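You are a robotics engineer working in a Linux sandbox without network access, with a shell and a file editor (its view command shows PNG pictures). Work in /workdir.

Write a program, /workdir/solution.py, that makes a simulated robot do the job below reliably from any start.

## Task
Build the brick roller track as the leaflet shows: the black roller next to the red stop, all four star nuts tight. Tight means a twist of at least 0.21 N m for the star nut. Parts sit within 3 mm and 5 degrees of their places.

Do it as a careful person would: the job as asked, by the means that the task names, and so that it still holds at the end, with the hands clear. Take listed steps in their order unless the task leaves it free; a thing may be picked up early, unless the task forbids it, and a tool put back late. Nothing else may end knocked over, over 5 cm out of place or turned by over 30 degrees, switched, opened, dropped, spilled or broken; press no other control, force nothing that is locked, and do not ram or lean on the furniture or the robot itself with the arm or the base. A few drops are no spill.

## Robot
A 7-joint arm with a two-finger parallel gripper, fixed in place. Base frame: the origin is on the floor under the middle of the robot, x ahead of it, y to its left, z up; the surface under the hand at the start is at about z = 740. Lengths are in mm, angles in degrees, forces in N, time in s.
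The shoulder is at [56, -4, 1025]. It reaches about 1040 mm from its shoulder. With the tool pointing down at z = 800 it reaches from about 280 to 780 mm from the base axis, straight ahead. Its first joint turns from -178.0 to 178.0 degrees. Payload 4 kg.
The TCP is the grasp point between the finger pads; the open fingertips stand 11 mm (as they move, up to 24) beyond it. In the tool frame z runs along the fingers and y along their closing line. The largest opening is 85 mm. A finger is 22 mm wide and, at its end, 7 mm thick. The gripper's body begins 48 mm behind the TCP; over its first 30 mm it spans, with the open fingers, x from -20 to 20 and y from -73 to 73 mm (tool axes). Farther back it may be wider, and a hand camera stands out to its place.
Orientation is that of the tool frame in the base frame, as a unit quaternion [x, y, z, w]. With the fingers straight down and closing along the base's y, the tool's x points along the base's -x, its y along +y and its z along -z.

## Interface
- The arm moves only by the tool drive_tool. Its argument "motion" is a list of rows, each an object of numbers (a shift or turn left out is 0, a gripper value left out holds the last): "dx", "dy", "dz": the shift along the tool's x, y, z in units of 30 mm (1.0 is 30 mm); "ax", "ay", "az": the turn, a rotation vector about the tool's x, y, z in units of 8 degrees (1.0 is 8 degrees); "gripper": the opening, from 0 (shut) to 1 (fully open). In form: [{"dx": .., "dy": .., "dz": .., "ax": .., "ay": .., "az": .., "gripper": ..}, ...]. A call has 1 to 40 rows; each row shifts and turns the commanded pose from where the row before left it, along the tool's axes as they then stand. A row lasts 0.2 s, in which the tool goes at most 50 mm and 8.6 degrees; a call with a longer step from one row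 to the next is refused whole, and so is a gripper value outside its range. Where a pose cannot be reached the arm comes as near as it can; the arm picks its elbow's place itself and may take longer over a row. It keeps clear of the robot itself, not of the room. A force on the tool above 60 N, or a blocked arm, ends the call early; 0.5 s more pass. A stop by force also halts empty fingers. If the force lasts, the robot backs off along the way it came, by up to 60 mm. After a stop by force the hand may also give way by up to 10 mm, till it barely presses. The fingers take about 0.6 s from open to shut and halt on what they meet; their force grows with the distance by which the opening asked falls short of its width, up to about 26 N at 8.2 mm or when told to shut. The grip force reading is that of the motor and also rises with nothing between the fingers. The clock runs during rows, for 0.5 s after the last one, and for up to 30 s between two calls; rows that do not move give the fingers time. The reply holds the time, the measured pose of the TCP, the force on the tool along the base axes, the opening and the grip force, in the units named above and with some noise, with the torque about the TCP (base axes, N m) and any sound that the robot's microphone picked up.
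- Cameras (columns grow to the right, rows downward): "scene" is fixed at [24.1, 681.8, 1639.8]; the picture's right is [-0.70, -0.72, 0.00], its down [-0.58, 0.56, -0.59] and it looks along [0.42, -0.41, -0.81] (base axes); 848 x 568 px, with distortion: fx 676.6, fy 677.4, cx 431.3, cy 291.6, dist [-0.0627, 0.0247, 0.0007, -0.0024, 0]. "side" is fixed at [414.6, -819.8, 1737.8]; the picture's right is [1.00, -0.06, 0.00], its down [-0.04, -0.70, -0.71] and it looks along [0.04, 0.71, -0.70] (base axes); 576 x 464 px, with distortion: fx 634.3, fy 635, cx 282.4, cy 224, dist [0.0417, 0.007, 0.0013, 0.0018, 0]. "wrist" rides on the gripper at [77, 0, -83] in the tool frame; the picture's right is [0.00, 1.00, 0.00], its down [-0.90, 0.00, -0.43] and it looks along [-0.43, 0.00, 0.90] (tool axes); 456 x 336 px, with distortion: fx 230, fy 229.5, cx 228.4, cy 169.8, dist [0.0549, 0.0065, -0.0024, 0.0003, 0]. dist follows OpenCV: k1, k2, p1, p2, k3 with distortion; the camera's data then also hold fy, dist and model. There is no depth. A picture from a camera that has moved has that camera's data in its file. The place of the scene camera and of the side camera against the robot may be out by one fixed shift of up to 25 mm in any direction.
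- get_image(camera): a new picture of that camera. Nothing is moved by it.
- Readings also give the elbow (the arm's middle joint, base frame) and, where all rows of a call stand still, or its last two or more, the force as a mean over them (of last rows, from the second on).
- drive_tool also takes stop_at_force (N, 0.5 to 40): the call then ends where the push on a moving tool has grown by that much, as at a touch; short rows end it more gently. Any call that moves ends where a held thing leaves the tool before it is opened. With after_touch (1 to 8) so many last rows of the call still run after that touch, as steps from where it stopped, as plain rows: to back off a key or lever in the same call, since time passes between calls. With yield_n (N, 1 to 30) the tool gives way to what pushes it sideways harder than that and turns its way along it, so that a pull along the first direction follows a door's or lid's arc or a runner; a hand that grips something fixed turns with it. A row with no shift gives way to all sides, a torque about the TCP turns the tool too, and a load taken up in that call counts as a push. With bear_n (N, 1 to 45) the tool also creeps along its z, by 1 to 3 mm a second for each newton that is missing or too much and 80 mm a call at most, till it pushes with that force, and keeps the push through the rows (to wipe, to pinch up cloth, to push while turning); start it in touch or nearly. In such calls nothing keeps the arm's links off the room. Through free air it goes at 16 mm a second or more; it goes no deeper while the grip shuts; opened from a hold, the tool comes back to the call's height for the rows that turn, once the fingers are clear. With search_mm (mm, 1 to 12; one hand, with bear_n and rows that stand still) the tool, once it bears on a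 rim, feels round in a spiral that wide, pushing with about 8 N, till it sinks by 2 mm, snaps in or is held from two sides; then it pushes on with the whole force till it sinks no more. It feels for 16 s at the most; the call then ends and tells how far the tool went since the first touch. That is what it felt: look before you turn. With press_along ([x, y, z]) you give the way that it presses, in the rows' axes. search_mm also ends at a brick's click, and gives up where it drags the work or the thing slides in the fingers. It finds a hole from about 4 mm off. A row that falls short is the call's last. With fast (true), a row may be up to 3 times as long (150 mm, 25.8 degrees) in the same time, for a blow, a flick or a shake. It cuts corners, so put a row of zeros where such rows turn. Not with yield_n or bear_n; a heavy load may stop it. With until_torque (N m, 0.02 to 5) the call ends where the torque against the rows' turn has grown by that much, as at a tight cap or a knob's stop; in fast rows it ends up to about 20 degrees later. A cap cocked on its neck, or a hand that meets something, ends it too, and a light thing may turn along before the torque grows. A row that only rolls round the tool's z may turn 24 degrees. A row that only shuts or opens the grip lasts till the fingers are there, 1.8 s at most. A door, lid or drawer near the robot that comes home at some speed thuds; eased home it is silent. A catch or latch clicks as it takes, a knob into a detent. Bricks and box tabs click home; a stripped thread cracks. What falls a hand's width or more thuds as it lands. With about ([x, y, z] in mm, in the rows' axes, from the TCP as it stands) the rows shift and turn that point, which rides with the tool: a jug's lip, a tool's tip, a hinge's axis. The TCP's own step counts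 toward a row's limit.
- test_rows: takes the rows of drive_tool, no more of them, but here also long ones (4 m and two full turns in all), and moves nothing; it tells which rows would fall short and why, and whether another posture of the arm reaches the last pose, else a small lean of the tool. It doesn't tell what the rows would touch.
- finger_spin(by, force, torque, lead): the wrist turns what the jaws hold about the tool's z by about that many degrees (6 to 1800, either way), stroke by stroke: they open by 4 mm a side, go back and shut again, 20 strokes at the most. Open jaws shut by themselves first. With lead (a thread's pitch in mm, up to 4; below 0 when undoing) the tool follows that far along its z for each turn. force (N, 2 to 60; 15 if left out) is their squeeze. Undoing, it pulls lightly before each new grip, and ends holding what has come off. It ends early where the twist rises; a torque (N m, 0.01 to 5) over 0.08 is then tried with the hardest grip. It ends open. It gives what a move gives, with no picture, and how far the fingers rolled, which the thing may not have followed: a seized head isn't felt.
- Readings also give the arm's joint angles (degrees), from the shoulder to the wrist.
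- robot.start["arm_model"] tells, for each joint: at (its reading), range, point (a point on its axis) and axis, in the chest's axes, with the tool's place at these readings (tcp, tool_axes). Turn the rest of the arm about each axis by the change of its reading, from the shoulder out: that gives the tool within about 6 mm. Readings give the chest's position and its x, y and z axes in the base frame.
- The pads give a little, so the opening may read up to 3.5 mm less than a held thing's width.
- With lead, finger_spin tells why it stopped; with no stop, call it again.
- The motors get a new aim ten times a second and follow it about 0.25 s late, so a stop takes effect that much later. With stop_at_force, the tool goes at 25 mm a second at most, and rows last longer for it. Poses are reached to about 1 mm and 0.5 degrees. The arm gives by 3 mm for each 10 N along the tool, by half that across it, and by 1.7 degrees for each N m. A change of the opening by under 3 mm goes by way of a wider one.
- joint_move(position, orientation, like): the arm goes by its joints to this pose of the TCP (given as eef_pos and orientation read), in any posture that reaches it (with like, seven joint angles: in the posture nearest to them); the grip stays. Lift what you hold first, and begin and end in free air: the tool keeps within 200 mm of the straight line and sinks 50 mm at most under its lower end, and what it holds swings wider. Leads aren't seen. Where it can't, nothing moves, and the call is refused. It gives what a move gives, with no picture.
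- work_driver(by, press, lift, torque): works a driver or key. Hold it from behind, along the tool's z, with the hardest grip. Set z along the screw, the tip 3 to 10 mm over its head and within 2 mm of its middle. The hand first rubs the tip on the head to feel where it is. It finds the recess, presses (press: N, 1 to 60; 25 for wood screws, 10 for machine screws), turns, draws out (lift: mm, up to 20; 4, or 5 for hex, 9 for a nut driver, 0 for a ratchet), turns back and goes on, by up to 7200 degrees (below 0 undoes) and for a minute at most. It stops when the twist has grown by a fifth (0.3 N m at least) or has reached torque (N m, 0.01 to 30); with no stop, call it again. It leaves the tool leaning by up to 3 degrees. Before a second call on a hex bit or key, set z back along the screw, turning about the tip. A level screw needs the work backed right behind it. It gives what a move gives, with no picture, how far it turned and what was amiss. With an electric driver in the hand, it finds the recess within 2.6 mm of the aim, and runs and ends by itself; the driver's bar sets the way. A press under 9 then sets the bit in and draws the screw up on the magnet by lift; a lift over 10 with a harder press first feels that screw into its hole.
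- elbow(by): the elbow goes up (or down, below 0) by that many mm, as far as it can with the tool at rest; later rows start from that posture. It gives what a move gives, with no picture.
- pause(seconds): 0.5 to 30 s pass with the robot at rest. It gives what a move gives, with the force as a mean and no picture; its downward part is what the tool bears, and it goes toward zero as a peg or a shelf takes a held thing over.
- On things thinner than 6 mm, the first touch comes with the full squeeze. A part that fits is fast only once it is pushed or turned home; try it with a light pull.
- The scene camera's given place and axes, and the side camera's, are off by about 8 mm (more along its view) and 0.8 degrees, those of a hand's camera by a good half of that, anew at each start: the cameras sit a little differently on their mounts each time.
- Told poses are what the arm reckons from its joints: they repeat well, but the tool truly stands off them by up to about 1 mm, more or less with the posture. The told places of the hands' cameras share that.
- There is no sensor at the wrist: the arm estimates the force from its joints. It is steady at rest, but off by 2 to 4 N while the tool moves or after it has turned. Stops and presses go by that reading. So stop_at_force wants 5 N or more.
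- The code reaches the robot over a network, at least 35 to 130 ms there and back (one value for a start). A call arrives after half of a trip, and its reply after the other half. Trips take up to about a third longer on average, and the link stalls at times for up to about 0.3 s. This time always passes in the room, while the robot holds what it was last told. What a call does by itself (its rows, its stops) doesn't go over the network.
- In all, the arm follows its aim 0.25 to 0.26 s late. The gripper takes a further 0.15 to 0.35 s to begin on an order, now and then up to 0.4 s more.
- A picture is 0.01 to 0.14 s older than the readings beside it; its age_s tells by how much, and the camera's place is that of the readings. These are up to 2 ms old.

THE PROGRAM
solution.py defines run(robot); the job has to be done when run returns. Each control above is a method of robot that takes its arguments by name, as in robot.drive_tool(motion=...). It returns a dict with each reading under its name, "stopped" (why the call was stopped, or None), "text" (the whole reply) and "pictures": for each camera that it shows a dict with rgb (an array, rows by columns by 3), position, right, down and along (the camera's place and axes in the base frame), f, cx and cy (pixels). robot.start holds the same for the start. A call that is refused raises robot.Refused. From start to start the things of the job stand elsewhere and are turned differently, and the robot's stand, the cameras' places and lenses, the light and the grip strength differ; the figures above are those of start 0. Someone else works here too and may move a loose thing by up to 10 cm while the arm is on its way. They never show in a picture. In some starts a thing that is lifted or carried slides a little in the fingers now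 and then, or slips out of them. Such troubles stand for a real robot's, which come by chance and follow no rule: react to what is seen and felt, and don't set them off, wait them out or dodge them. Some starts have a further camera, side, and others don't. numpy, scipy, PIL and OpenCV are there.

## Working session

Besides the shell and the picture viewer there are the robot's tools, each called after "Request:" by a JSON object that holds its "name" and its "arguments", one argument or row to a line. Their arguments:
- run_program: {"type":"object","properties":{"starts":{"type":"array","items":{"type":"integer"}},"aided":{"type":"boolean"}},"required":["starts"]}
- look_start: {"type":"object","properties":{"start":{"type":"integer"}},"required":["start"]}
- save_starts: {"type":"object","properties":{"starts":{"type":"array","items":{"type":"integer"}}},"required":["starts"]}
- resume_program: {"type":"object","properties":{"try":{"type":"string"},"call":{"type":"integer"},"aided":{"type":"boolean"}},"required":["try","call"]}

Start 0 reads:
time: 0.0
eef_pos: [460.1, 2.2, 1034.0]
orientation: [0.0, 1.0, 0.0, 0.0]
wrist_force: [0.0, 0.0, 0.0]
ft_torque: [0.0, 0.0, 0.0]
width: 85.2
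grasp_force: 0.1
joint angles: [-47.8, 47.8, -98.1, 91.6, 47.5, 94.9, 131.1]
elbow: [257.0, -235.8, 1311.9]
chest position: [0.1, 0.0, 1024.7]
chest axes: [[1.0, 0.0004, 0.0], [-0.0004, 1.0, 0.0], [0.0, 0.0, 1.0]]
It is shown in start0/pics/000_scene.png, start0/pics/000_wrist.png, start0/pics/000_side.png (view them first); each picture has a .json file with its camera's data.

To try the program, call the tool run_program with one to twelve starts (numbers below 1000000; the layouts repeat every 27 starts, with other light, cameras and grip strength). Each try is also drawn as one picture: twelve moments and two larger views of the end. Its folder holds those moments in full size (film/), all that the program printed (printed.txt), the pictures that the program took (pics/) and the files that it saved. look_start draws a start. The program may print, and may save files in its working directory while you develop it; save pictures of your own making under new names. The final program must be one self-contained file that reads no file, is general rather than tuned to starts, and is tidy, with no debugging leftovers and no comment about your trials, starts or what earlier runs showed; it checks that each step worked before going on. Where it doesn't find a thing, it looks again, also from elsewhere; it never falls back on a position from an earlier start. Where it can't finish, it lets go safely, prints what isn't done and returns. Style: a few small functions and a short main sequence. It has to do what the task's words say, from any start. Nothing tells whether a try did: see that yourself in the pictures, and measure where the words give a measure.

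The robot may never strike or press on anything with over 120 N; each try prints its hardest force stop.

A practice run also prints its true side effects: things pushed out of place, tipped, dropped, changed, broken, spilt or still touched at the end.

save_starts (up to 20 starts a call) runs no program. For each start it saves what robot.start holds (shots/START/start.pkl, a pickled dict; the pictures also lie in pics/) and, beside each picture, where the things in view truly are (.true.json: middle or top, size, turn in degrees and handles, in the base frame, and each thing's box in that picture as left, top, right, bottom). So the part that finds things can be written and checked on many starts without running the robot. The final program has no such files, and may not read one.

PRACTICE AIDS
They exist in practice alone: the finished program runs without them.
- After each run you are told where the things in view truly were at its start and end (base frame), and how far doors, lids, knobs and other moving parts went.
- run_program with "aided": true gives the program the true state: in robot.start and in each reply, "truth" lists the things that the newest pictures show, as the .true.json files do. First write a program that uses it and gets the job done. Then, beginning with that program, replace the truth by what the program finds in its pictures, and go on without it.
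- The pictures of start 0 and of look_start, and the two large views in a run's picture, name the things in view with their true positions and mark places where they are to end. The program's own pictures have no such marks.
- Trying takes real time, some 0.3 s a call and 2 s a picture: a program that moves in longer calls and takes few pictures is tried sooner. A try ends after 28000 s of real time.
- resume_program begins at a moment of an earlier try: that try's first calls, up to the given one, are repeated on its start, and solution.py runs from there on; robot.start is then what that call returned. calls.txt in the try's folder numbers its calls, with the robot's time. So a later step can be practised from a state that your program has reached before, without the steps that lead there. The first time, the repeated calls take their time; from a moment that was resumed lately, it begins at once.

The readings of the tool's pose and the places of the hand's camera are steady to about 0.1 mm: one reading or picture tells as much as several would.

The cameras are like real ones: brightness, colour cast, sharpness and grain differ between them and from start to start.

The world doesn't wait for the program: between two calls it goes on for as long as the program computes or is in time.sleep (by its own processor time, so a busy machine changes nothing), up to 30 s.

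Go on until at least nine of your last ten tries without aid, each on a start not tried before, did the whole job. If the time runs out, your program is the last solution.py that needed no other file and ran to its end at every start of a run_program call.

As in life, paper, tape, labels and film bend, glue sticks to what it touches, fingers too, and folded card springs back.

```bash
cd /workdir; ls -laR . | head -50; cat start0/pics/*.json; nproc; free -g; python3 -V; python3 -c "import cv2, scipy, numpy; print(cv2.__version__, scipy.__version__, numpy.__version__)"
```

```text
.:
total 16
drwxr-xr-x  4 agent agent 4096 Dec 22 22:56 .
drwxr-xr-x 22 root  root  4096 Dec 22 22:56 ..
drwxr-xr-x  2 agent agent 4096 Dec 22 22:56 pics
drwxr-xr-x  3 agent agent 4096 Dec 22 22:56 start0

./pics:
total 8
drwxr-xr-x 2 agent agent 4096 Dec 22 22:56 .
drwxr-xr-x 4 agent agent 4096 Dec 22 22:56 ..

./start0:
total 12
drwxr-xr-x 3 agent agent 4096 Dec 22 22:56 .
drwxr-xr-x 4 agent agent 4096 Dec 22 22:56 ..
drwxr-xr-x 2 agent agent 4096 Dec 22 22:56 pics

./start0/pics:
total 1172
drwxr-xr-x 2 agent agent   4096 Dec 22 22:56 .
drwxr-xr-x 3 agent agent   4096 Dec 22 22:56 ..
-rw-r--r-- 1 agent agent    272 Jan  1  1970 000_scene.json
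-rw-r--r-- 1 agent agent 624974 Jan  1  1970 000_scene.png
-rw-r--r-- 1 agent agent    269 Jan  1  1970 000_side.json
-rw-r--r-- 1 agent agent 370905 Jan  1  1970 000_side.png
-rw-r--r-- 1 agent agent    270 Jan  1  1970 000_wrist.json
-rw-r--r-- 1 agent agent 178623 Jan  1  1970 000_wrist.png
{"position": [24.1, 681.8, 1639.8], "right": [-0.6963, -0.7177, 0.0], "down": [-0.58, 0.5627, -0.589], "along": [0.4228, -0.4101, -0.8081], "f": 676.6, "cx": 431.3, "cy": 291.6, "fy": 677.4, "dist": [-0.0627, 0.0247, 0.0007, -0.0024, 0], "model": "radial", "age_s": 0.121}{"position": [414.6, -819.8, 1737.8], "right": [0.9984, -0.0572, 0.0], "down": [-0.04, -0.699, -0.714], "along": [0.0408, 0.7128, -0.7002], "f": 634.3, "cx": 282.4, "cy": 224.0, "fy": 635.0, "dist": [0.0417, 0.007, 0.0013, 0.0018, 0], "model": "radial", "age_s": 0.115}{"position": [382.7, 2.4, 1118.6], "right": [0.0015, 1.0, 0.0002], "down": [0.9024, -0.0015, 0.4308], "along": [0.4308, -0.0005, -0.9024], "f": 230.0, "cx": 228.4, "cy": 169.8, "fy": 229.5, "dist": [0.0549, 0.0065, -0.0024, 0.0003, 0], "model": "radial", "age_s": 0.107}2
               total        used        free      shared  buff/cache   available
Mem:               3           0           3           0           0           3
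Swap:              0           0           0
Python 3.13.15
4.12.0 1.16.1 2.3.5
```

View /workdir/start0/pics/000_scene.png

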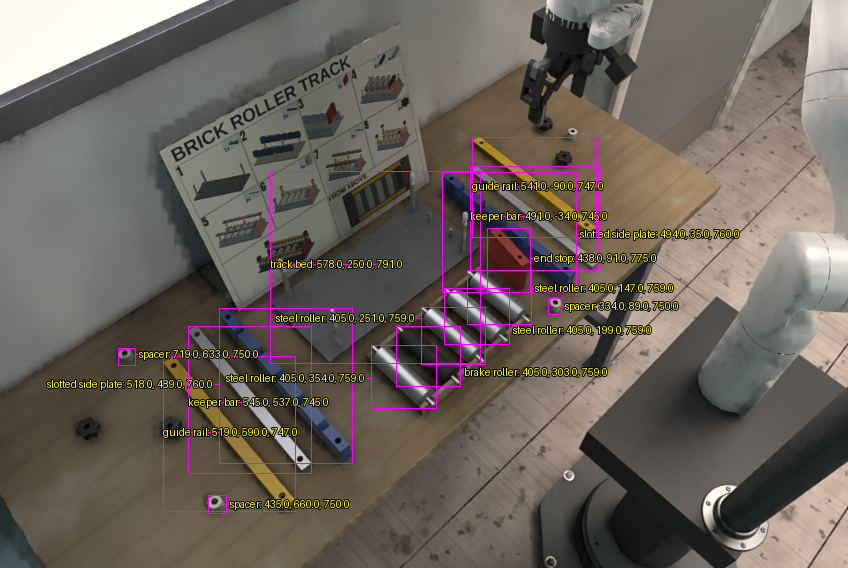

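View /workdir/start0/pics/000_wrist.png

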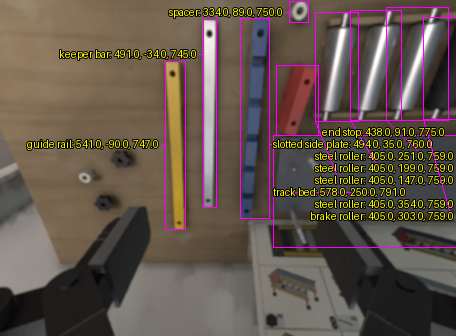

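View /workdir/start0/pics/000_side.png

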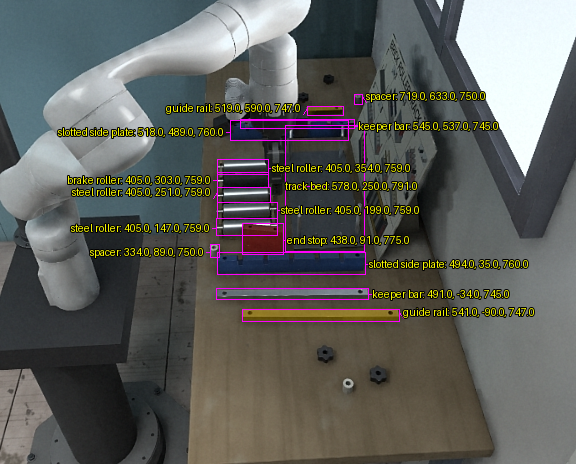

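Request:
{"name": "save_starts", "arguments": {
  "starts": [0,1,2,3,4,5,6,7,8,9,10,11,12,13,14,15,16,17,18,19]
}}

```text
shots/0: start.pkl, pics/000_scene.true.json, pics/000_wrist.true.json, pics/000_side.true.json
shots/1: start.pkl, pics/000_scene.true.json, pics/000_wrist.true.json, pics/000_side.true.json
shots/2: start.pkl, pics/000_scene.true.json, pics/000_wrist.true.json, pics/000_side.true.json
shots/3: start.pkl, pics/000_scene.true.json, pics/000_wrist.true.json, pics/000_side.true.json
shots/4: start.pkl, pics/000_scene.true.json, pics/000_wrist.true.json, pics/000_side.true.json
shots/5: start.pkl, pics/000_scene.true.json, pics/000_wrist.true.json, pics/000_side.true.json
shots/6: start.pkl, pics/000_scene.true.json, pics/000_wrist.true.json, pics/000_side.true.json
shots/7: start.pkl, pics/000_scene.true.json, pics/000_wrist.true.json, pics/000_side.true.json
shots/8: start.pkl, pics/000_scene.true.json, pics/000_wrist.true.json, pics/000_side.true.json
shots/9: start.pkl, pics/000_scene.true.json, pics/000_wrist.true.json, pics/000_side.true.json
shots/10: start.pkl, pics/000_scene.true.json, pics/000_wrist.true.json, pics/000_side.true.json
shots/11: start.pkl, pics/000_scene.true.json, pics/000_wrist.true.json, pics/000_side.true.json
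shots/12: start.pkl, pics/000_scene.true.json, pics/000_wrist.true.json, pics/000_side.true.json
shots/13: start.pkl, pics/000_scene.true.json, pics/000_wrist.true.json, pics/000_side.true.json
shots/14: start.pkl, pics/000_scene.true.json, pics/000_wrist.true.json, pics/000_side.true.json
shots/15: start.pkl, pics/000_scene.true.json, pics/000_wrist.true.json, pics/000_side.true.json
shots/16: start.pkl, pics/000_scene.true.json, pics/000_wrist.true.json, pics/000_side.true.json
shots/17: start.pkl, pics/000_scene.true.json, pics/000_wrist.true.json, pics/000_side.true.json
shots/18: start.pkl, pics/000_scene.true.json, pics/000_wrist.true.json, pics/000_side.true.json
shots/19: start.pkl, pics/000_scene.true.json, pics/000_wrist.true.json, pics/000_side.true.json
```

Request:
{"name": "look_start", "arguments": {
  "start": 1
}}

```text
time: 0.0
eef_pos: [355.1, -291.9, 1113.3]
orientation: [-0.001, 1.0, 0.0, 0.0]
wrist_force: [0.0, 0.0, 0.0]
ft_torque: [0.0, 0.0, 0.0]
width: 85.0
grasp_force: 0.0
joint angles: [-27.2, 14.1, 24.0, 78.7, -5.7, 88.4, -129.2]
elbow: [151.0, -53.0, 1432.0]
chest position: [0.2, -0.1, 1024.7]
chest axes: [[1.0, 0.0004, 0.0], [-0.0004, 1.0, 0.0], [0.0, 0.0, 1.0]]
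pictures: runs/002_start1/pics/000_scene.png, runs/002_start1/pics/000_wrist.png, runs/002_start1/pics/000_side.png
```

Request:
{"name": "save_starts", "arguments": {
  "starts": [20,21,22,23,24,25,26,27,28,29,30,31,32,33,34,35,36,37,38,39]
}}

```text
shots/20: start.pkl, pics/000_scene.true.json, pics/000_wrist.true.json, pics/000_side.true.json
shots/21: start.pkl, pics/000_scene.true.json, pics/000_wrist.true.json, pics/000_side.true.json
shots/22: start.pkl, pics/000_scene.true.json, pics/000_wrist.true.json, pics/000_side.true.json
shots/23: start.pkl, pics/000_scene.true.json, pics/000_wrist.true.json, pics/000_side.true.json
shots/24: start.pkl, pics/000_scene.true.json, pics/000_wrist.true.json, pics/000_side.true.json
shots/25: start.pkl, pics/000_scene.true.json, pics/000_wrist.true.json, pics/000_side.true.json
shots/26: start.pkl, pics/000_scene.true.json, pics/000_wrist.true.json, pics/000_side.true.json
shots/27: start.pkl, pics/000_scene.true.json, pics/000_wrist.true.json, pics/000_side.true.json
shots/28: start.pkl, pics/000_scene.true.json, pics/000_wrist.true.json, pics/000_side.true.json
shots/29: start.pkl, pics/000_scene.true.json, pics/000_wrist.true.json, pics/000_side.true.json
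shots/30: start.pkl, pics/000_scene.true.json, pics/000_wrist.true.json, pics/000_side.true.json
shots/31: start.pkl, pics/000_scene.true.json, pics/000_wrist.true.json, pics/000_side.true.json
shots/32: start.pkl, pics/000_scene.true.json, pics/000_wrist.true.json, pics/000_side.true.json
shots/33: start.pkl, pics/000_scene.true.json, pics/000_wrist.true.json, pics/000_side.true.json
shots/34: start.pkl, pics/000_scene.true.json, pics/000_wrist.true.json, pics/000_side.true.json
shots/35: start.pkl, pics/000_scene.true.json, pics/000_wrist.true.json, pics/000_side.true.json
shots/36: start.pkl, pics/000_scene.true.json, pics/000_wrist.true.json, pics/000_side.true.json
shots/37: start.pkl, pics/000_scene.true.json, pics/000_wrist.true.json, pics/000_side.true.json
shots/38: start.pkl, pics/000_scene.true.json, pics/000_wrist.true.json, pics/000_side.true.json
shots/39: start.pkl, pics/000_scene.true.json, pics/000_wrist.true.json, pics/000_side.true.json
```

```bash
cd /workdir; ls -R shots/0 runs; python3 -c "
import json,pickle
for c in ['scene','wrist','side']:
    d=json.load(open(f'shots/0/pics/000_{c}.true.json'))
    print(c)
    for t in (d if isinstance(d,list) else d.items()): print(t)
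s=pickle.load(open('shots/0/start.pkl','rb'))
for k,v in s.items():
    if k!='pictures': print(k,v)
print({k:{a:(b if a!='rgb' else b.shape) for a,b in v.items()} for k,v in s['pictures'].items()})
"
```

```text
runs:
002_start1

runs/002_start1:
pics

runs/002_start1/pics:
000_scene.json
000_scene.png
000_side.json
000_side.png
000_wrist.json
000_wrist.png

shots/0:
pics
start.pkl

shots/0/pics:
000_scene.json
000_scene.png
000_scene.true.json
000_side.json
000_side.png
000_side.true.json
000_wrist.json
000_wrist.png
000_wrist.true.json
scene
('time_s', 0.0)
('things', [{'name': 'track bed', 'centre': [578.0, 250.0, 791.0], 'size': [330.0, 150.0, 103.0], 'yaw': -90.0, 'tilt': 0, 'foot_top_z': [740.0, 843.0], 'box': [270, 171, 480, 363]}, {'name': 'slotted side plate', 'centre': [518.0, 489.0, 760.0], 'size': [300.0, 16.0, 40.0], 'yaw': -1.0, 'tilt': 0, 'foot_top_z': [740.0, 780.0], 'box': [219, 308, 352, 463]}, {'name': 'keeper bar', 'centre': [545.0, 537.0, 745.0], 'size': [300.0, 16.0, 10.0], 'yaw': -2.0, 'tilt': 0, 'foot_top_z': [740.0, 750.0], 'box': [188, 326, 311, 473]}, {'name': 'guide rail', 'centre': [519.0, 590.0, 747.0], 'size': [300.0, 18.0, 14.0], 'yaw': 0.0, 'tilt': 0, 'foot_top_z': [740.0, 754.0], 'box': [163, 356, 295, 511]}, {'name': 'slotted side plate', 'centre': [494.0, 35.0, 760.0], 'size': [300.0, 16.0, 40.0], 'yaw': -2.0, 'tilt': 0, 'foot_top_z': [740.0, 780.0], 'box': [442, 172, 576, 292]}, {'name': 'keeper bar', 'centre': [491.0, -34.0, 745.0], 'size': [300.0, 16.0, 10.0], 'yaw': -3.0, 'tilt': 0, 'foot_top_z': [740.0, 750.0], 'box': [470, 166, 598, 270]}, {'name': 'guide rail', 'centre': [541.0, -90.0, 747.0], 'size': [300.0, 18.0, 14.0], 'yaw': -3.0, 'tilt': 0, 'foot_top_z': [740.0, 754.0], 'box': [472, 137, 596, 237]}, {'name': 'steel roller',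 'centre': [405.0, 251.0, 759.0], 'size': [32.0, 134.0, 32.0], 'yaw': -90.0, 'tilt': 9, 'foot_top_z': [741.0, 777.0], 'box': [421, 307, 485, 364]}, {'name': 'steel roller', 'centre': [405.0, 199.0, 759.0], 'size': [32.0, 134.0, 32.0], 'yaw': -90.0, 'tilt': 9, 'foot_top_z': [741.0, 777.0], 'box': [444, 288, 509, 344]}, {'name': 'steel roller', 'centre': [405.0, 147.0, 759.0], 'size': [32.0, 134.0, 32.0], 'yaw': -90.0, 'tilt': 9, 'foot_top_z': [741.0, 777.0], 'box': [467, 270, 531, 324]}, {'name': 'steel roller', 'centre': [405.0, 354.0, 759.0], 'size': [32.0, 134.0, 32.0], 'yaw': -90.0, 'tilt': 9, 'foot_top_z': [741.0, 777.0], 'box': [371, 345, 436, 408]}, {'name': 'brake roller', 'centre': [405.0, 303.0, 759.0], 'size': [32.0, 134.0, 32.0], 'yaw': -90.0, 'tilt': 9, 'foot_top_z': [741.0, 777.0], 'box': [396, 326, 460, 386]}, {'name': 'end stop', 'centre': [438.0, 91.0, 775.0], 'size': [16.0, 84.0, 70.0], 'yaw': -101.0, 'tilt': 0, 'foot_top_z': [740.0, 810.0], 'box': [487, 228, 530, 292]}, {'name': 'spacer', 'centre': [719.0, 633.0, 750.0], 'size': [18.0, 18.0, 20.0], 'yaw': -98.0, 'tilt': 0, 'foot_top_z': [740.0, 760.0], 'box': [118, 348, 135, 365]}, {'name': 'spacer', 'centre': [334.0, 89.0, 750.0], 'size': [18.0, 18.0, 20.0], 'yaw': 170.0, 'tilt': 0, 'foot_top_z': [740.0, 760.0], 'box': [548, 298, 561, 314]}, {'name': 'spacer', 'centre': [435.0, 660.0, 750.0], 'size': [18.0, 18.0, 20.0], 'yaw': 53.0, 'tilt': 0, 'foot_top_z': [740.0, 760.0], 'box': [208, 495, 226, 513]}])
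wrist
('time_s', 0.0)
('things', [{'name': 'track bed', 'centre': [578.0, 250.0, 791.0], 'size': [330.0, 150.0, 103.0], 'yaw': -90.0, 'tilt': 0, 'foot_top_z': [740.0, 843.0], 'box': [273, 135, 469, 247]}, {'name': 'slotted side plate', 'centre': [518.0, 489.0, 760.0], 'size': [300.0, 16.0, 40.0], 'yaw': -1.0, 'tilt': 0, 'foot_top_z': [740.0, 780.0]}, {'name': 'keeper bar', 'centre': [545.0, 537.0, 745.0], 'size': [300.0, 16.0, 10.0], 'yaw': -2.0, 'tilt': 0, 'foot_top_z': [740.0, 750.0]}, {'name': 'guide rail', 'centre': [519.0, 590.0, 747.0], 'size': [300.0, 18.0, 14.0], 'yaw': 0.0, 'tilt': 0, 'foot_top_z': [740.0, 754.0]}, {'name': 'slotted side plate', 'centre': [494.0, 35.0, 760.0], 'size': [300.0, 16.0, 40.0], 'yaw': -2.0, 'tilt': 0, 'foot_top_z': [740.0, 780.0], 'box': [240, 18, 269, 218]}, {'name': 'keeper bar', 'centre': [491.0, -34.0, 745.0], 'size': [300.0, 16.0, 10.0], 'yaw': -3.0, 'tilt': 0, 'foot_top_z': [740.0, 750.0], 'box': [203, 19, 216, 207]}, {'name': 'guide rail', 'centre': [541.0, -90.0, 747.0], 'size': [300.0, 18.0, 14.0], 'yaw': -3.0, 'tilt': 0, 'foot_top_z': [740.0, 754.0], 'box': [165, 61, 185, 229]}, {'name': 'steel roller', 'centre': [405.0, 251.0, 759.0], 'size': [32.0, 134.0, 32.0], 'yaw': -90.0, 'tilt': 9, 'foot_top_z': [741.0, 777.0], 'box': [386, 7, 448, 120]}, {'name': 'steel roller', 'centre': [405.0, 199.0, 759.0], 'size': [32.0, 134.0, 32.0], 'yaw': -90.0, 'tilt': 9, 'foot_top_z': [741.0, 777.0], 'box': [350, 10, 401, 120]}, {'name': 'steel roller', 'centre': [405.0, 147.0, 759.0], 'size': [32.0, 134.0, 32.0], 'yaw': -90.0, 'tilt': 9, 'foot_top_z': [741.0, 777.0], 'box': [315, 12, 358, 121]}, {'name': 'steel roller', 'centre': [405.0, 354.0, 759.0], 'size': [32.0, 134.0, 32.0], 'yaw': -90.0, 'tilt': 9, 'foot_top_z': [741.0, 777.0], 'box':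 [460, 85, 470, 118]}, {'name': 'brake roller', 'centre': [405.0, 303.0, 759.0], 'size': [32.0, 134.0, 32.0], 'yaw': -90.0, 'tilt': 9, 'foot_top_z': [741.0, 777.0], 'box': [423, 17, 475, 119]}, {'name': 'end stop', 'centre': [438.0, 91.0, 775.0], 'size': [16.0, 84.0, 70.0], 'yaw': -101.0, 'tilt': 0, 'foot_top_z': [740.0, 810.0], 'box': [276, 65, 318, 135]}, {'name': 'spacer', 'centre': [719.0, 633.0, 750.0], 'size': [18.0, 18.0, 20.0], 'yaw': -98.0, 'tilt': 0, 'foot_top_z': [740.0, 760.0]}, {'name': 'spacer', 'centre': [334.0, 89.0, 750.0], 'size': [18.0, 18.0, 20.0], 'yaw': 170.0, 'tilt': 0, 'foot_top_z': [740.0, 760.0], 'box': [289, 1, 308, 22]}, {'name': 'spacer', 'centre': [435.0, 660.0, 750.0], 'size': [18.0, 18.0, 20.0], 'yaw': 53.0, 'tilt': 0, 'foot_top_z': [740.0, 760.0]}])
side
('time_s', 0.0)
('things', [{'name': 'track bed', 'centre': [578.0, 250.0, 791.0], 'size': [330.0, 150.0, 103.0], 'yaw': -90.0, 'tilt': 0, 'foot_top_z': [740.0, 843.0], 'box': [285, 125, 364, 251]}, {'name': 'slotted side plate', 'centre': [518.0, 489.0, 760.0], 'size': [300.0, 16.0, 40.0], 'yaw': -1.0, 'tilt': 0, 'foot_top_z': [740.0, 780.0], 'box': [230, 120, 348, 140]}, {'name': 'keeper bar', 'centre': [545.0, 537.0, 745.0], 'size': [300.0, 16.0, 10.0], 'yaw': -2.0, 'tilt': 0, 'foot_top_z': [740.0, 750.0], 'box': [240, 119, 354, 128]}, {'name': 'guide rail', 'centre': [519.0, 590.0, 747.0], 'size': [300.0, 18.0, 14.0], 'yaw': 0.0, 'tilt': 0, 'foot_top_z': [740.0, 754.0], 'box': [307, 106, 343, 115]}, {'name': 'slotted side plate', 'centre': [494.0, 35.0, 760.0], 'size': [300.0, 16.0, 40.0], 'yaw': -2.0, 'tilt': 0, 'foot_top_z': [740.0, 780.0], 'box': [217, 252, 365, 274]}, {'name': 'keeper bar', 'centre': [491.0, -34.0, 745.0], 'size': [300.0, 16.0, 10.0], 'yaw': -3.0, 'tilt': 0, 'foot_top_z':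 [740.0, 750.0], 'box': [216, 288, 368, 299]}, {'name': 'guide rail', 'centre': [541.0, -90.0, 747.0], 'size': [300.0, 18.0, 14.0], 'yaw': -3.0, 'tilt': 0, 'foot_top_z': [740.0, 754.0], 'box': [242, 309, 399, 321]}, {'name': 'steel roller', 'centre': [405.0, 251.0, 759.0], 'size': [32.0, 134.0, 32.0], 'yaw': -90.0, 'tilt': 9, 'foot_top_z': [741.0, 777.0], 'box': [217, 187, 270, 202]}, {'name': 'steel roller', 'centre': [405.0, 199.0, 759.0], 'size': [32.0, 134.0, 32.0], 'yaw': -90.0, 'tilt': 9, 'foot_top_z': [741.0, 777.0], 'box': [217, 202, 277, 218]}, {'name': 'steel roller', 'centre': [405.0, 147.0, 759.0], 'size': [32.0, 134.0, 32.0], 'yaw': -90.0, 'tilt': 9, 'foot_top_z': [741.0, 777.0], 'box': [216, 218, 277, 235]}, {'name': 'steel roller', 'centre': [405.0, 354.0, 759.0], 'size': [32.0, 134.0, 32.0], 'yaw': -90.0, 'tilt': 9, 'foot_top_z': [741.0, 777.0], 'box': [217, 159, 268, 174]}, {'name': 'brake roller', 'centre': [405.0, 303.0, 759.0], 'size': [32.0, 134.0, 32.0], 'yaw': -90.0, 'tilt': 9, 'foot_top_z': [741.0, 777.0], 'box': [217, 172, 268, 187]}, {'name': 'end stop', 'centre': [438.0, 91.0, 775.0], 'size': [16.0, 84.0, 70.0], 'yaw': -101.0, 'tilt': 0, 'foot_top_z': [740.0, 810.0], 'box': [242, 223, 283, 254]}, {'name': 'spacer', 'centre': [719.0, 633.0, 750.0], 'size': [18.0, 18.0, 20.0], 'yaw': -98.0, 'tilt': 0, 'foot_top_z': [740.0, 760.0], 'box': [354, 94, 362, 104]}, {'name': 'spacer', 'centre': [334.0, 89.0, 750.0], 'size': [18.0, 18.0, 20.0], 'yaw': 170.0, 'tilt': 0, 'foot_top_z': [740.0, 760.0], 'box': [210, 244, 219, 257]}, {'name': 'spacer', 'centre': [435.0, 660.0, 750.0], 'size': [18.0, 18.0, 20.0], 'yaw': 53.0, 'tilt': 0, 'foot_top_z': [740.0, 760.0]}])
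stopped None
text time: 0.0
eef_pos: [460.1, 2.2, 1034.0]
orientation: [0.0, 1.0, 0.0, 0.0]
wrist_force: [0.0, 0.0, 0.0]
ft_torque: [0.0, 0.0, 0.0]
width: 85.2
grasp_force: 0.1
joint angles: [-47.8, 47.8, -98.1, 91.6, 47.5, 94.9, 131.1]
elbow: [257.0, -235.8, 1311.9]
chest position: [0.1, 0.0, 1024.7]
chest axes: [[1.0, 0.0004, 0.0], [-0.0004, 1.0, 0.0], [0.0, 0.0, 1.0]]
time 0.0
eef_pos [460.1, 2.2, 1034.0]
orientation [0.0, 1.0, 0.0, 0.0]
wrist_force [0.0, 0.0, 0.0]
ft_torque [0.0, 0.0, 0.0]
width 85.2
grasp_force 0.1
joint angles [-47.8, 47.8, -98.1, 91.6, 47.5, 94.9, 131.1]
elbow [257.0, -235.8, 1311.9]
chest position [0.1, 0.0, 1024.7]
chest axes [[1.0, 0.0004, 0.0], [-0.0004, 1.0, 0.0], [0.0, 0.0, 1.0]]
arm_model {'at': [-47.82, 47.85, -98.09, 91.6, 47.48, 94.87, 131.14], 'range': [[-175.0, 175.0], [-126.0, 126.0], [-175.0, 175.0], [2.0, 145.0], [-175.0, 175.0], [-117.0, 117.0], [-175.0, 175.0]], 'point': [[60.0, 0.0, -128.4], [56.0, -3.6, 0.0], [156.0, -123.5, 141.2], [257.3, -236.5, 287.1], [390.5, -77.7, 309.6], [459.8, 1.9, 318.6], [459.8, 2.0, 151.2]], 'axis': [[0.0, 0.0, 1.0], [0.741, 0.6715, 0.0], [-0.4978, 0.5493, -0.6711], [-0.5505, 0.3978, 0.734], [-0.656, -0.7499, -0.0856], [-0.7526, 0.6584, -0.0005], [-0.0008, -0.0002, 1.0]], 'slides': [False, False, False, False, False, False, False], 'tcp': [460.0, 2.1, 9.1], 'tool_axes': [[-1.0, 0.0007, -0.0008], [0.0007, 1.0, 0.0002], [0.0008, 0.0002, -1.0]]}
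{'scene': {'position': array([  24.1,  681.8, 1639.8]), 'right': array([-0.6963, -0.7177,  0.    ]), 'down': array([-0.58  ,  0.5627, -0.589 ]), 'along': array([ 0.4228, -0.4101, -0.8081]), 'f': 676.6, 'cx': 431.3, 'cy': 291.6, 'fy': 677.4, 'dist': array([-0.0627,  0.0247,  0.0007, -0.0024,  0.    ]), 'model': 'radial', 'age_s': 0.121, 'rgb': (568, 848, 3)}, 'wrist': {'position': array([ 382.7,    2.4, 1118.6]), 'right': array([1.5e-03, 1.0e+00, 2.0e-04]), 'down': array([ 0.9024, -0.0015,  0.4308]), 'along': array([ 4.308e-01, -5.000e-04, -9.024e-01]), 'f': 230.0, 'cx': 228.4, 'cy': 169.8, 'fy': 229.5, 'dist': array([ 0.0549,  0.0065, -0.0024,  0.0003,  0.    ]), 'model': 'radial', 'age_s': 0.107, 'rgb': (336, 456, 3)}, 'side': {'position': array([ 414.6, -819.8, 1737.8]), 'right': array([ 0.9984, -0.0572,  0.    ]), 'down': array([-0.04 , -0.699, -0.714]), 'along': array([ 0.0408,  0.7128, -0.7002]), 'f': 634.3, 'cx': 282.4, 'cy': 224.0, 'fy': 635.0, 'dist': array([0.0417, 0.007 , 0.0013, 0.0018, 0.    ]), 'model': 'radial', 'age_s': 0.115, 'rgb': (464, 576, 3)}}
```

View /workdir/runs/002_start1/pics/000_scene.png

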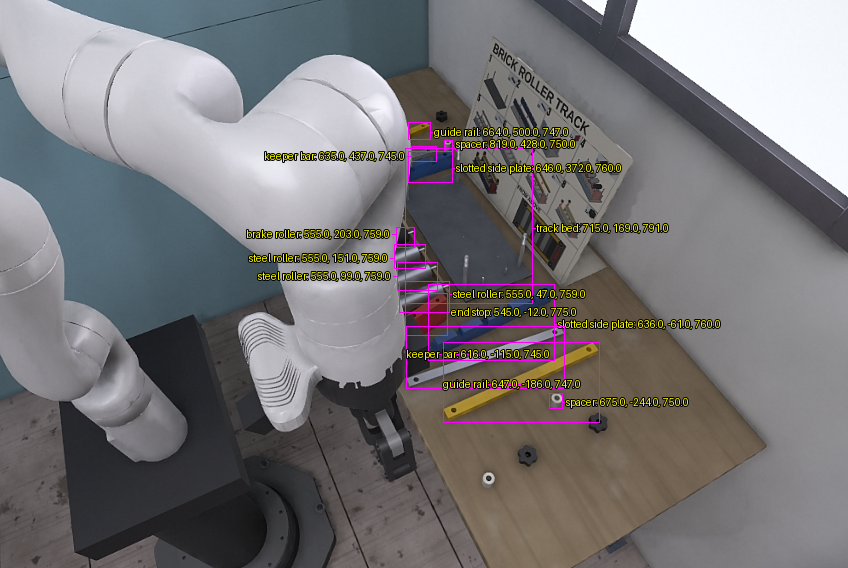

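```bash
cd /workdir; mkdir -p dev; cat > dev/mont.py <<'E'
import cv2,numpy as np,sys,glob,os
def mont(files,out,cols,w=None,labels=None):
    ims=[cv2.imread(f) if isinstance(f,str) else f for f in files]
    w=w or ims[0].shape[1]
    h=int(ims[0].shape[0]*w/ims[0].shape[1])
    o=[]
    for i,im in enumerate(ims):
        im=cv2.resize(im,(w,h),interpolation=cv2.INTER_AREA if im.shape[1]>w else cv2.INTER_CUBIC)
        if labels: cv2.putText(im,str(labels[i]),(5,20),0,0.7,(0,255,0),2)
        o.append(im)
    while len(o)%cols:o.append(np.zeros_like(o[0]))
    cv2.imwrite(out,np.vstack([np.hstack(o[i:i+cols]) for i in range(0,len(o),cols)]))
E
python3 -c "
import sys;sys.path.insert(0,'dev')
from mont import *
for k in range(3):
    r=range(9*k,9*k+9)
    mont([f'shots/{i}/pics/000_scene.png' for i in r],f'dev/m{k}.png',3,640,list(r))
import pickle,json
for i in range(40):
    s=pickle.load(open(f'shots/{i}/start.pkl','rb'))
    th={}
    for c in s['pictures']:
        for t in json.load(open(f'shots/{i}/pics/000_{c}.true.json'))['things']:
            th[(t['name'],tuple(t['centre']))]=t
    bed=[t for t in th.values() if t['name']=='track bed']
    print(i,s['eef_pos'],s['chest position'],list(s['pictures']),[p['rgb'].shape[:2] for p in s['pictures'].values()],s['pictures']['scene']['position'],s['pictures']['wrist']['f'],[(b['centre'],b['yaw'],b['size']) for b in bed],len(th))
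"
```

```text
0 [460.1, 2.2, 1034.0] [0.1, 0.0, 1024.7] ['scene', 'wrist', 'side'] [(568, 848), (336, 456), (464, 576)] [  24.1  681.8 1639.8] 230.0 [([578.0, 250.0, 791.0], -90.0, [330.0, 150.0, 103.0])] 16
1 [355.1, -291.9, 1113.3] [0.2, -0.1, 1024.7] ['scene', 'wrist', 'side'] [(568, 848), (336, 456), (464, 576)] [ 330.  -511.6 1607.9] 230.0 [([715.0, 169.0, 791.0], -91.0, [330.0, 150.0, 103.0])] 16
2 [459.7, 28.2, 1084.3] [-0.1, -0.0, 1024.9] ['scene', 'wrist', 'side'] [(568, 848), (336, 456), (464, 576)] [ 651.6 -536.3 1524.3] 230.0 [([628.0, 200.0, 791.0], -90.0, [330.0, 150.0, 103.0])] 16
3 [372.1, 306.2, 1071.5] [-0.1, -0.1, 1024.8] ['scene', 'wrist', 'side'] [(568, 848), (336, 456), (464, 576)] [  16.7 -306.3 1571.6] 230.0 [([620.0, 272.0, 791.0], -91.0, [330.0, 150.0, 103.0])] 16
4 [446.3, -110.9, 1120.4] [0.0, -0.0, 1024.7] ['scene', 'wrist', 'side'] [(568, 848), (336, 456), (464, 576)] [ 151.8  592.  1729.8] 230.0 [([622.0, 142.0, 791.0], -89.0, [330.0, 150.0, 103.0])] 16
5 [248.6, 345.2, 1059.4] [-0.0, 0.1, 1024.7] ['scene', 'wrist', 'side'] [(568, 848), (336, 456), (464, 576)] [-1.400e+00 -6.368e+02  1.754e+03] 230.0 [([624.0, 260.0, 791.0], -90.0, [330.0, 150.0, 103.0])] 16
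6 [454.6, -71.2, 1076.7] [-0.0, 0.0, 1024.9] ['scene', 'wrist', 'side'] [(568, 848), (336, 456), (464, 576)] [ 108.3  721.8 1717.1] 230.0 [([625.0, 275.0, 791.0], -89.0, [330.0, 150.0, 103.0])] 16
7 [449.2, -98.0, 1122.2] [0.0, 0.0, 1024.7] ['scene', 'wrist', 'side'] [(568, 848), (336, 456), (464, 576)] [ 140.9  652.7 1695.8] 230.0 [([669.0, 186.0, 791.0], -91.0, [330.0, 150.0, 103.0])] 16
8 [509.9, 3.7, 1043.6] [-0.1, -0.0, 1024.9] ['scene', 'wrist', 'side'] [(568, 848), (336, 456), (464, 576)] [ 125.3 -520.6 1576.8] 230.0 [([570.0, 179.0, 791.0], -91.0, [330.0, 150.0, 103.0])] 16
9 [420.1, 186.8, 1025.3] [-0.1, -0.1, 1024.6] ['scene', 'wrist', 'side'] [(568, 848), (336, 456), (464, 576)] [  29.2  629.3 1739. ] 230.0 [([569.0, 172.0, 791.0], -90.0, [330.0, 150.0, 103.0])] 16
10 [459.8, 0.7, 1060.3] [0.0, 0.2, 1024.8] ['scene', 'wrist', 'side'] [(568, 848), (336, 456), (464, 576)] [ 562.2 -378.6 1519.2] 230.0 [([572.0, 286.0, 791.0], -90.0, [330.0, 150.0, 103.0])] 16
11 [451.5, -85.0, 1049.9] [0.1, 0.1, 1024.9] ['scene', 'wrist', 'side'] [(568, 848), (336, 456), (464, 576)] [ 125.2 -492.3 2013.3] 230.0 [([577.0, 299.0, 791.0], -90.0, [330.0, 150.0, 103.0])] 16
12 [394.4, 306.0, 1028.7] [0.1, 0.1, 1024.9] ['scene', 'wrist', 'side'] [(568, 848), (336, 456), (464, 576)] [ 227.8 -482.6 1409.9] 230.0 [([673.0, 272.0, 791.0], -92.0, [330.0, 150.0, 103.0])] 16
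13 [441.8, 126.9, 1109.4] [-0.1, -0.1, 1024.9] ['scene', 'wrist', 'side'] [(568, 848), (336, 456), (464, 576)] [ 618.2 -462.7 1635. ] 230.0 [([678.0, 200.0, 791.0], -90.0, [330.0, 150.0, 103.0])] 16
14 [445.4, -8.7, 1035.7] [0.1, 0.1, 1024.9] ['scene', 'wrist', 'side'] [(568, 848), (336, 456), (464, 576)] [  79.2  711.5 1737.1] 230.0 [([569.0, 237.0, 791.0], -89.0, [330.0, 150.0, 103.0])] 16
15 [450.3, 106.9, 1128.6] [-0.1, 0.1, 1024.7] ['scene', 'wrist', 'side'] [(568, 848), (336, 456), (464, 576)] [ 290.8 -268.9 1659.7] 230.0 [([625.0, 292.0, 791.0], -89.0, [330.0, 150.0, 103.0])] 16
16 [441.7, 76.3, 1059.2] [0.0, -0.2, 1024.9] ['scene', 'wrist', 'side'] [(568, 848), (336, 456), (464, 576)] [  -8.1 -858.8 1673.4] 230.0 [([575.0, 171.0, 791.0], -87.0, [330.0, 150.0, 103.0])] 16
17 [453.9, -67.3, 1066.5] [-0.1, 0.1, 1024.8] ['scene', 'wrist', 'side'] [(568, 848), (336, 456), (464, 576)] [  10.7  722.6 1701.7] 230.0 [([622.0, 265.0, 791.0], -91.0, [330.0, 150.0, 103.0])] 16
18 [457.2, 181.2, 1054.2] [0.0, 0.0, 1024.9] ['scene', 'wrist', 'side'] [(568, 848), (336, 456), (464, 576)] [  41.1 -446.4 1412.4] 230.0 [([615.0, 271.0, 791.0], -89.0, [330.0, 150.0, 103.0])] 16
19 [341.6, -307.5, 1078.5] [-0.0, -0.0, 1024.7] ['scene', 'wrist', 'side'] [(568, 848), (336, 456), (464, 576)] [ 146.4  685.4 1683.7] 230.0 [([670.0, 199.0, 791.0], -91.0, [330.0, 150.0, 103.0])] 16
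20 [451.1, 88.9, 1037.8] [-0.1, 0.2, 1024.7] ['scene', 'wrist', 'side'] [(568, 848), (336, 456), (464, 576)] [ 618.6 -724.5 1956.3] 230.0 [([616.0, 285.0, 791.0], -89.0, [330.0, 150.0, 103.0])] 16
21 [444.8, 108.1, 1127.9] [0.0, 0.1, 1024.8] ['scene', 'wrist', 'side'] [(568, 848), (336, 456), (464, 576)] [  61.2  701.  1718.9] 230.0 [([570.0, 201.0, 791.0], -89.0, [330.0, 150.0, 103.0])] 16
22 [461.0, 249.3, 1104.8] [-0.1, 0.2, 1024.9] ['scene', 'wrist', 'side'] [(568, 848), (336, 456), (464, 576)] [  42.3 -434.7 1482.6] 230.0 [([628.0, 250.0, 791.0], -90.0, [330.0, 150.0, 103.0])] 16
23 [419.6, -172.7, 1100.2] [-0.0, 0.1, 1024.9] ['scene', 'wrist', 'side'] [(568, 848), (336, 456), (464, 576)] [ 118.   622.2 1728.6] 230.0 [([623.0, 184.0, 791.0], -90.0, [330.0, 150.0, 103.0])] 16
24 [384.4, 252.0, 1127.5] [-0.1, 0.1, 1024.9] ['scene', 'wrist', 'side'] [(568, 848), (336, 456), (464, 576)] [  90.3 -518.1 1434.5] 230.0 [([578.0, 177.0, 791.0], -92.0, [330.0, 150.0, 103.0])] 16
25 [419.9, 345.0, 1075.2] [0.1, 0.0, 1024.8] ['scene', 'wrist', 'side'] [(568, 848), (336, 456), (464, 576)] [ 209.6 -444.2 1529.3] 230.0 [([578.0, 250.0, 791.0], -90.0, [330.0, 150.0, 103.0])] 16
26 [440.7, -318.0, 1056.4] [0.1, -0.0, 1025.0] ['scene', 'wrist', 'side'] [(568, 848), (336, 456), (464, 576)] [ 186.6  692.3 1687.3] 230.0 [([728.0, 200.0, 791.0], -90.0, [330.0, 150.0, 103.0])] 16
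27 [288.6, 352.0, 1067.8] [-0.1, -0.1, 1025.0] ['scene', 'wrist', 'side'] [(568, 848), (336, 456), (464, 576)] [ 135.2 -469.7 1525. ] 230.0 [([578.0, 250.0, 791.0], -90.0, [330.0, 150.0, 103.0])] 16
28 [471.8, -122.7, 1059.7] [-0.1, -0.0, 1024.7] ['scene', 'wrist', 'side'] [(568, 848), (336, 456), (464, 576)] [  42.6  639.7 1592.6] 230.0 [([715.0, 169.0, 791.0], -91.0, [330.0, 150.0, 103.0])] 16
29 [343.8, -305.7, 1081.8] [-0.1, -0.1, 1024.8] ['scene', 'wrist', 'side'] [(568, 848), (336, 456), (464, 576)] [ 232.9  651.  1696. ] 230.0 [([628.0, 200.0, 791.0], -90.0, [330.0, 150.0, 103.0])] 16
30 [453.9, -72.9, 1113.9] [-0.2, -0.0, 1024.7] ['scene', 'wrist', 'side'] [(568, 848), (336, 456), (464, 576)] [  42.9 -358.5 1534.5] 230.0 [([620.0, 272.0, 791.0], -91.0, [330.0, 150.0, 103.0])] 16
31 [421.9, -124.5, 1085.7] [-0.0, 0.1, 1024.8] ['scene', 'wrist', 'side'] [(568, 848), (336, 456), (464, 576)] [  47.7  555.9 1699.2] 230.0 [([622.0, 142.0, 791.0], -89.0, [330.0, 150.0, 103.0])] 16
32 [376.3, -8.7, 1127.9] [-0.0, 0.0, 1024.8] ['scene', 'wrist', 'side'] [(568, 848), (336, 456), (464, 576)] [   4.7 -724.5 1655. ] 230.0 [([624.0, 261.0, 791.0], -90.0, [330.0, 150.0, 103.0])] 16
33 [422.1, 257.6, 1077.2] [0.1, -0.1, 1024.8] ['scene', 'wrist', 'side'] [(568, 848), (336, 456), (464, 576)] [ 133.  -395.2 1593.4] 230.0 [([625.0, 275.0, 791.0], -89.0, [330.0, 150.0, 103.0])] 16
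34 [450.4, 304.2, 1033.9] [-0.0, 0.1, 1024.8] ['scene', 'wrist', 'side'] [(568, 848), (336, 456), (464, 576)] [  88.6 -500.2 1523.9] 230.0 [([669.0, 186.0, 791.0], -91.0, [330.0, 150.0, 103.0])] 16
35 [438.8, 137.9, 1031.7] [0.1, 0.0, 1024.7] ['scene', 'wrist', 'side'] [(568, 848), (336, 456), (464, 576)] [ 593.7 -465.8 1689.7] 230.0 [([570.0, 179.0, 791.0], -91.0, [330.0, 150.0, 103.0])] 16
36 [510.4, 3.1, 1059.4] [0.1, -0.1, 1024.6] ['scene', 'wrist', 'side'] [(568, 848), (336, 456), (464, 576)] [ 172.3 -593.9 1411.8] 230.0 [([569.0, 172.0, 791.0], -90.0, [330.0, 150.0, 103.0])] 16
37 [437.9, 140.0, 1106.5] [0.1, -0.1, 1024.7] ['scene', 'wrist', 'side'] [(568, 848), (336, 456), (464, 576)] [ 328.5 -298.1 1604.9] 230.0 [([572.0, 286.0, 791.0], -90.0, [330.0, 150.0, 103.0])] 16
38 [359.4, 287.0, 1057.4] [0.1, 0.1, 1024.7] ['scene', 'wrist', 'side'] [(568, 848), (336, 456), (464, 576)] [-226.4 -520.5 1821.5] 230.0 [([577.0, 299.0, 791.0], -90.0, [330.0, 150.0, 103.0])] 16
39 [316.4, 333.2, 1088.0] [-0.1, 0.1, 1024.6] ['scene', 'wrist', 'side'] [(568, 848), (336, 456), (464, 576)] [  56.8 -341.4 1448.9] 230.0 [([673.0, 272.0, 791.0], -92.0, [330.0, 150.0, 103.0])] 16
```

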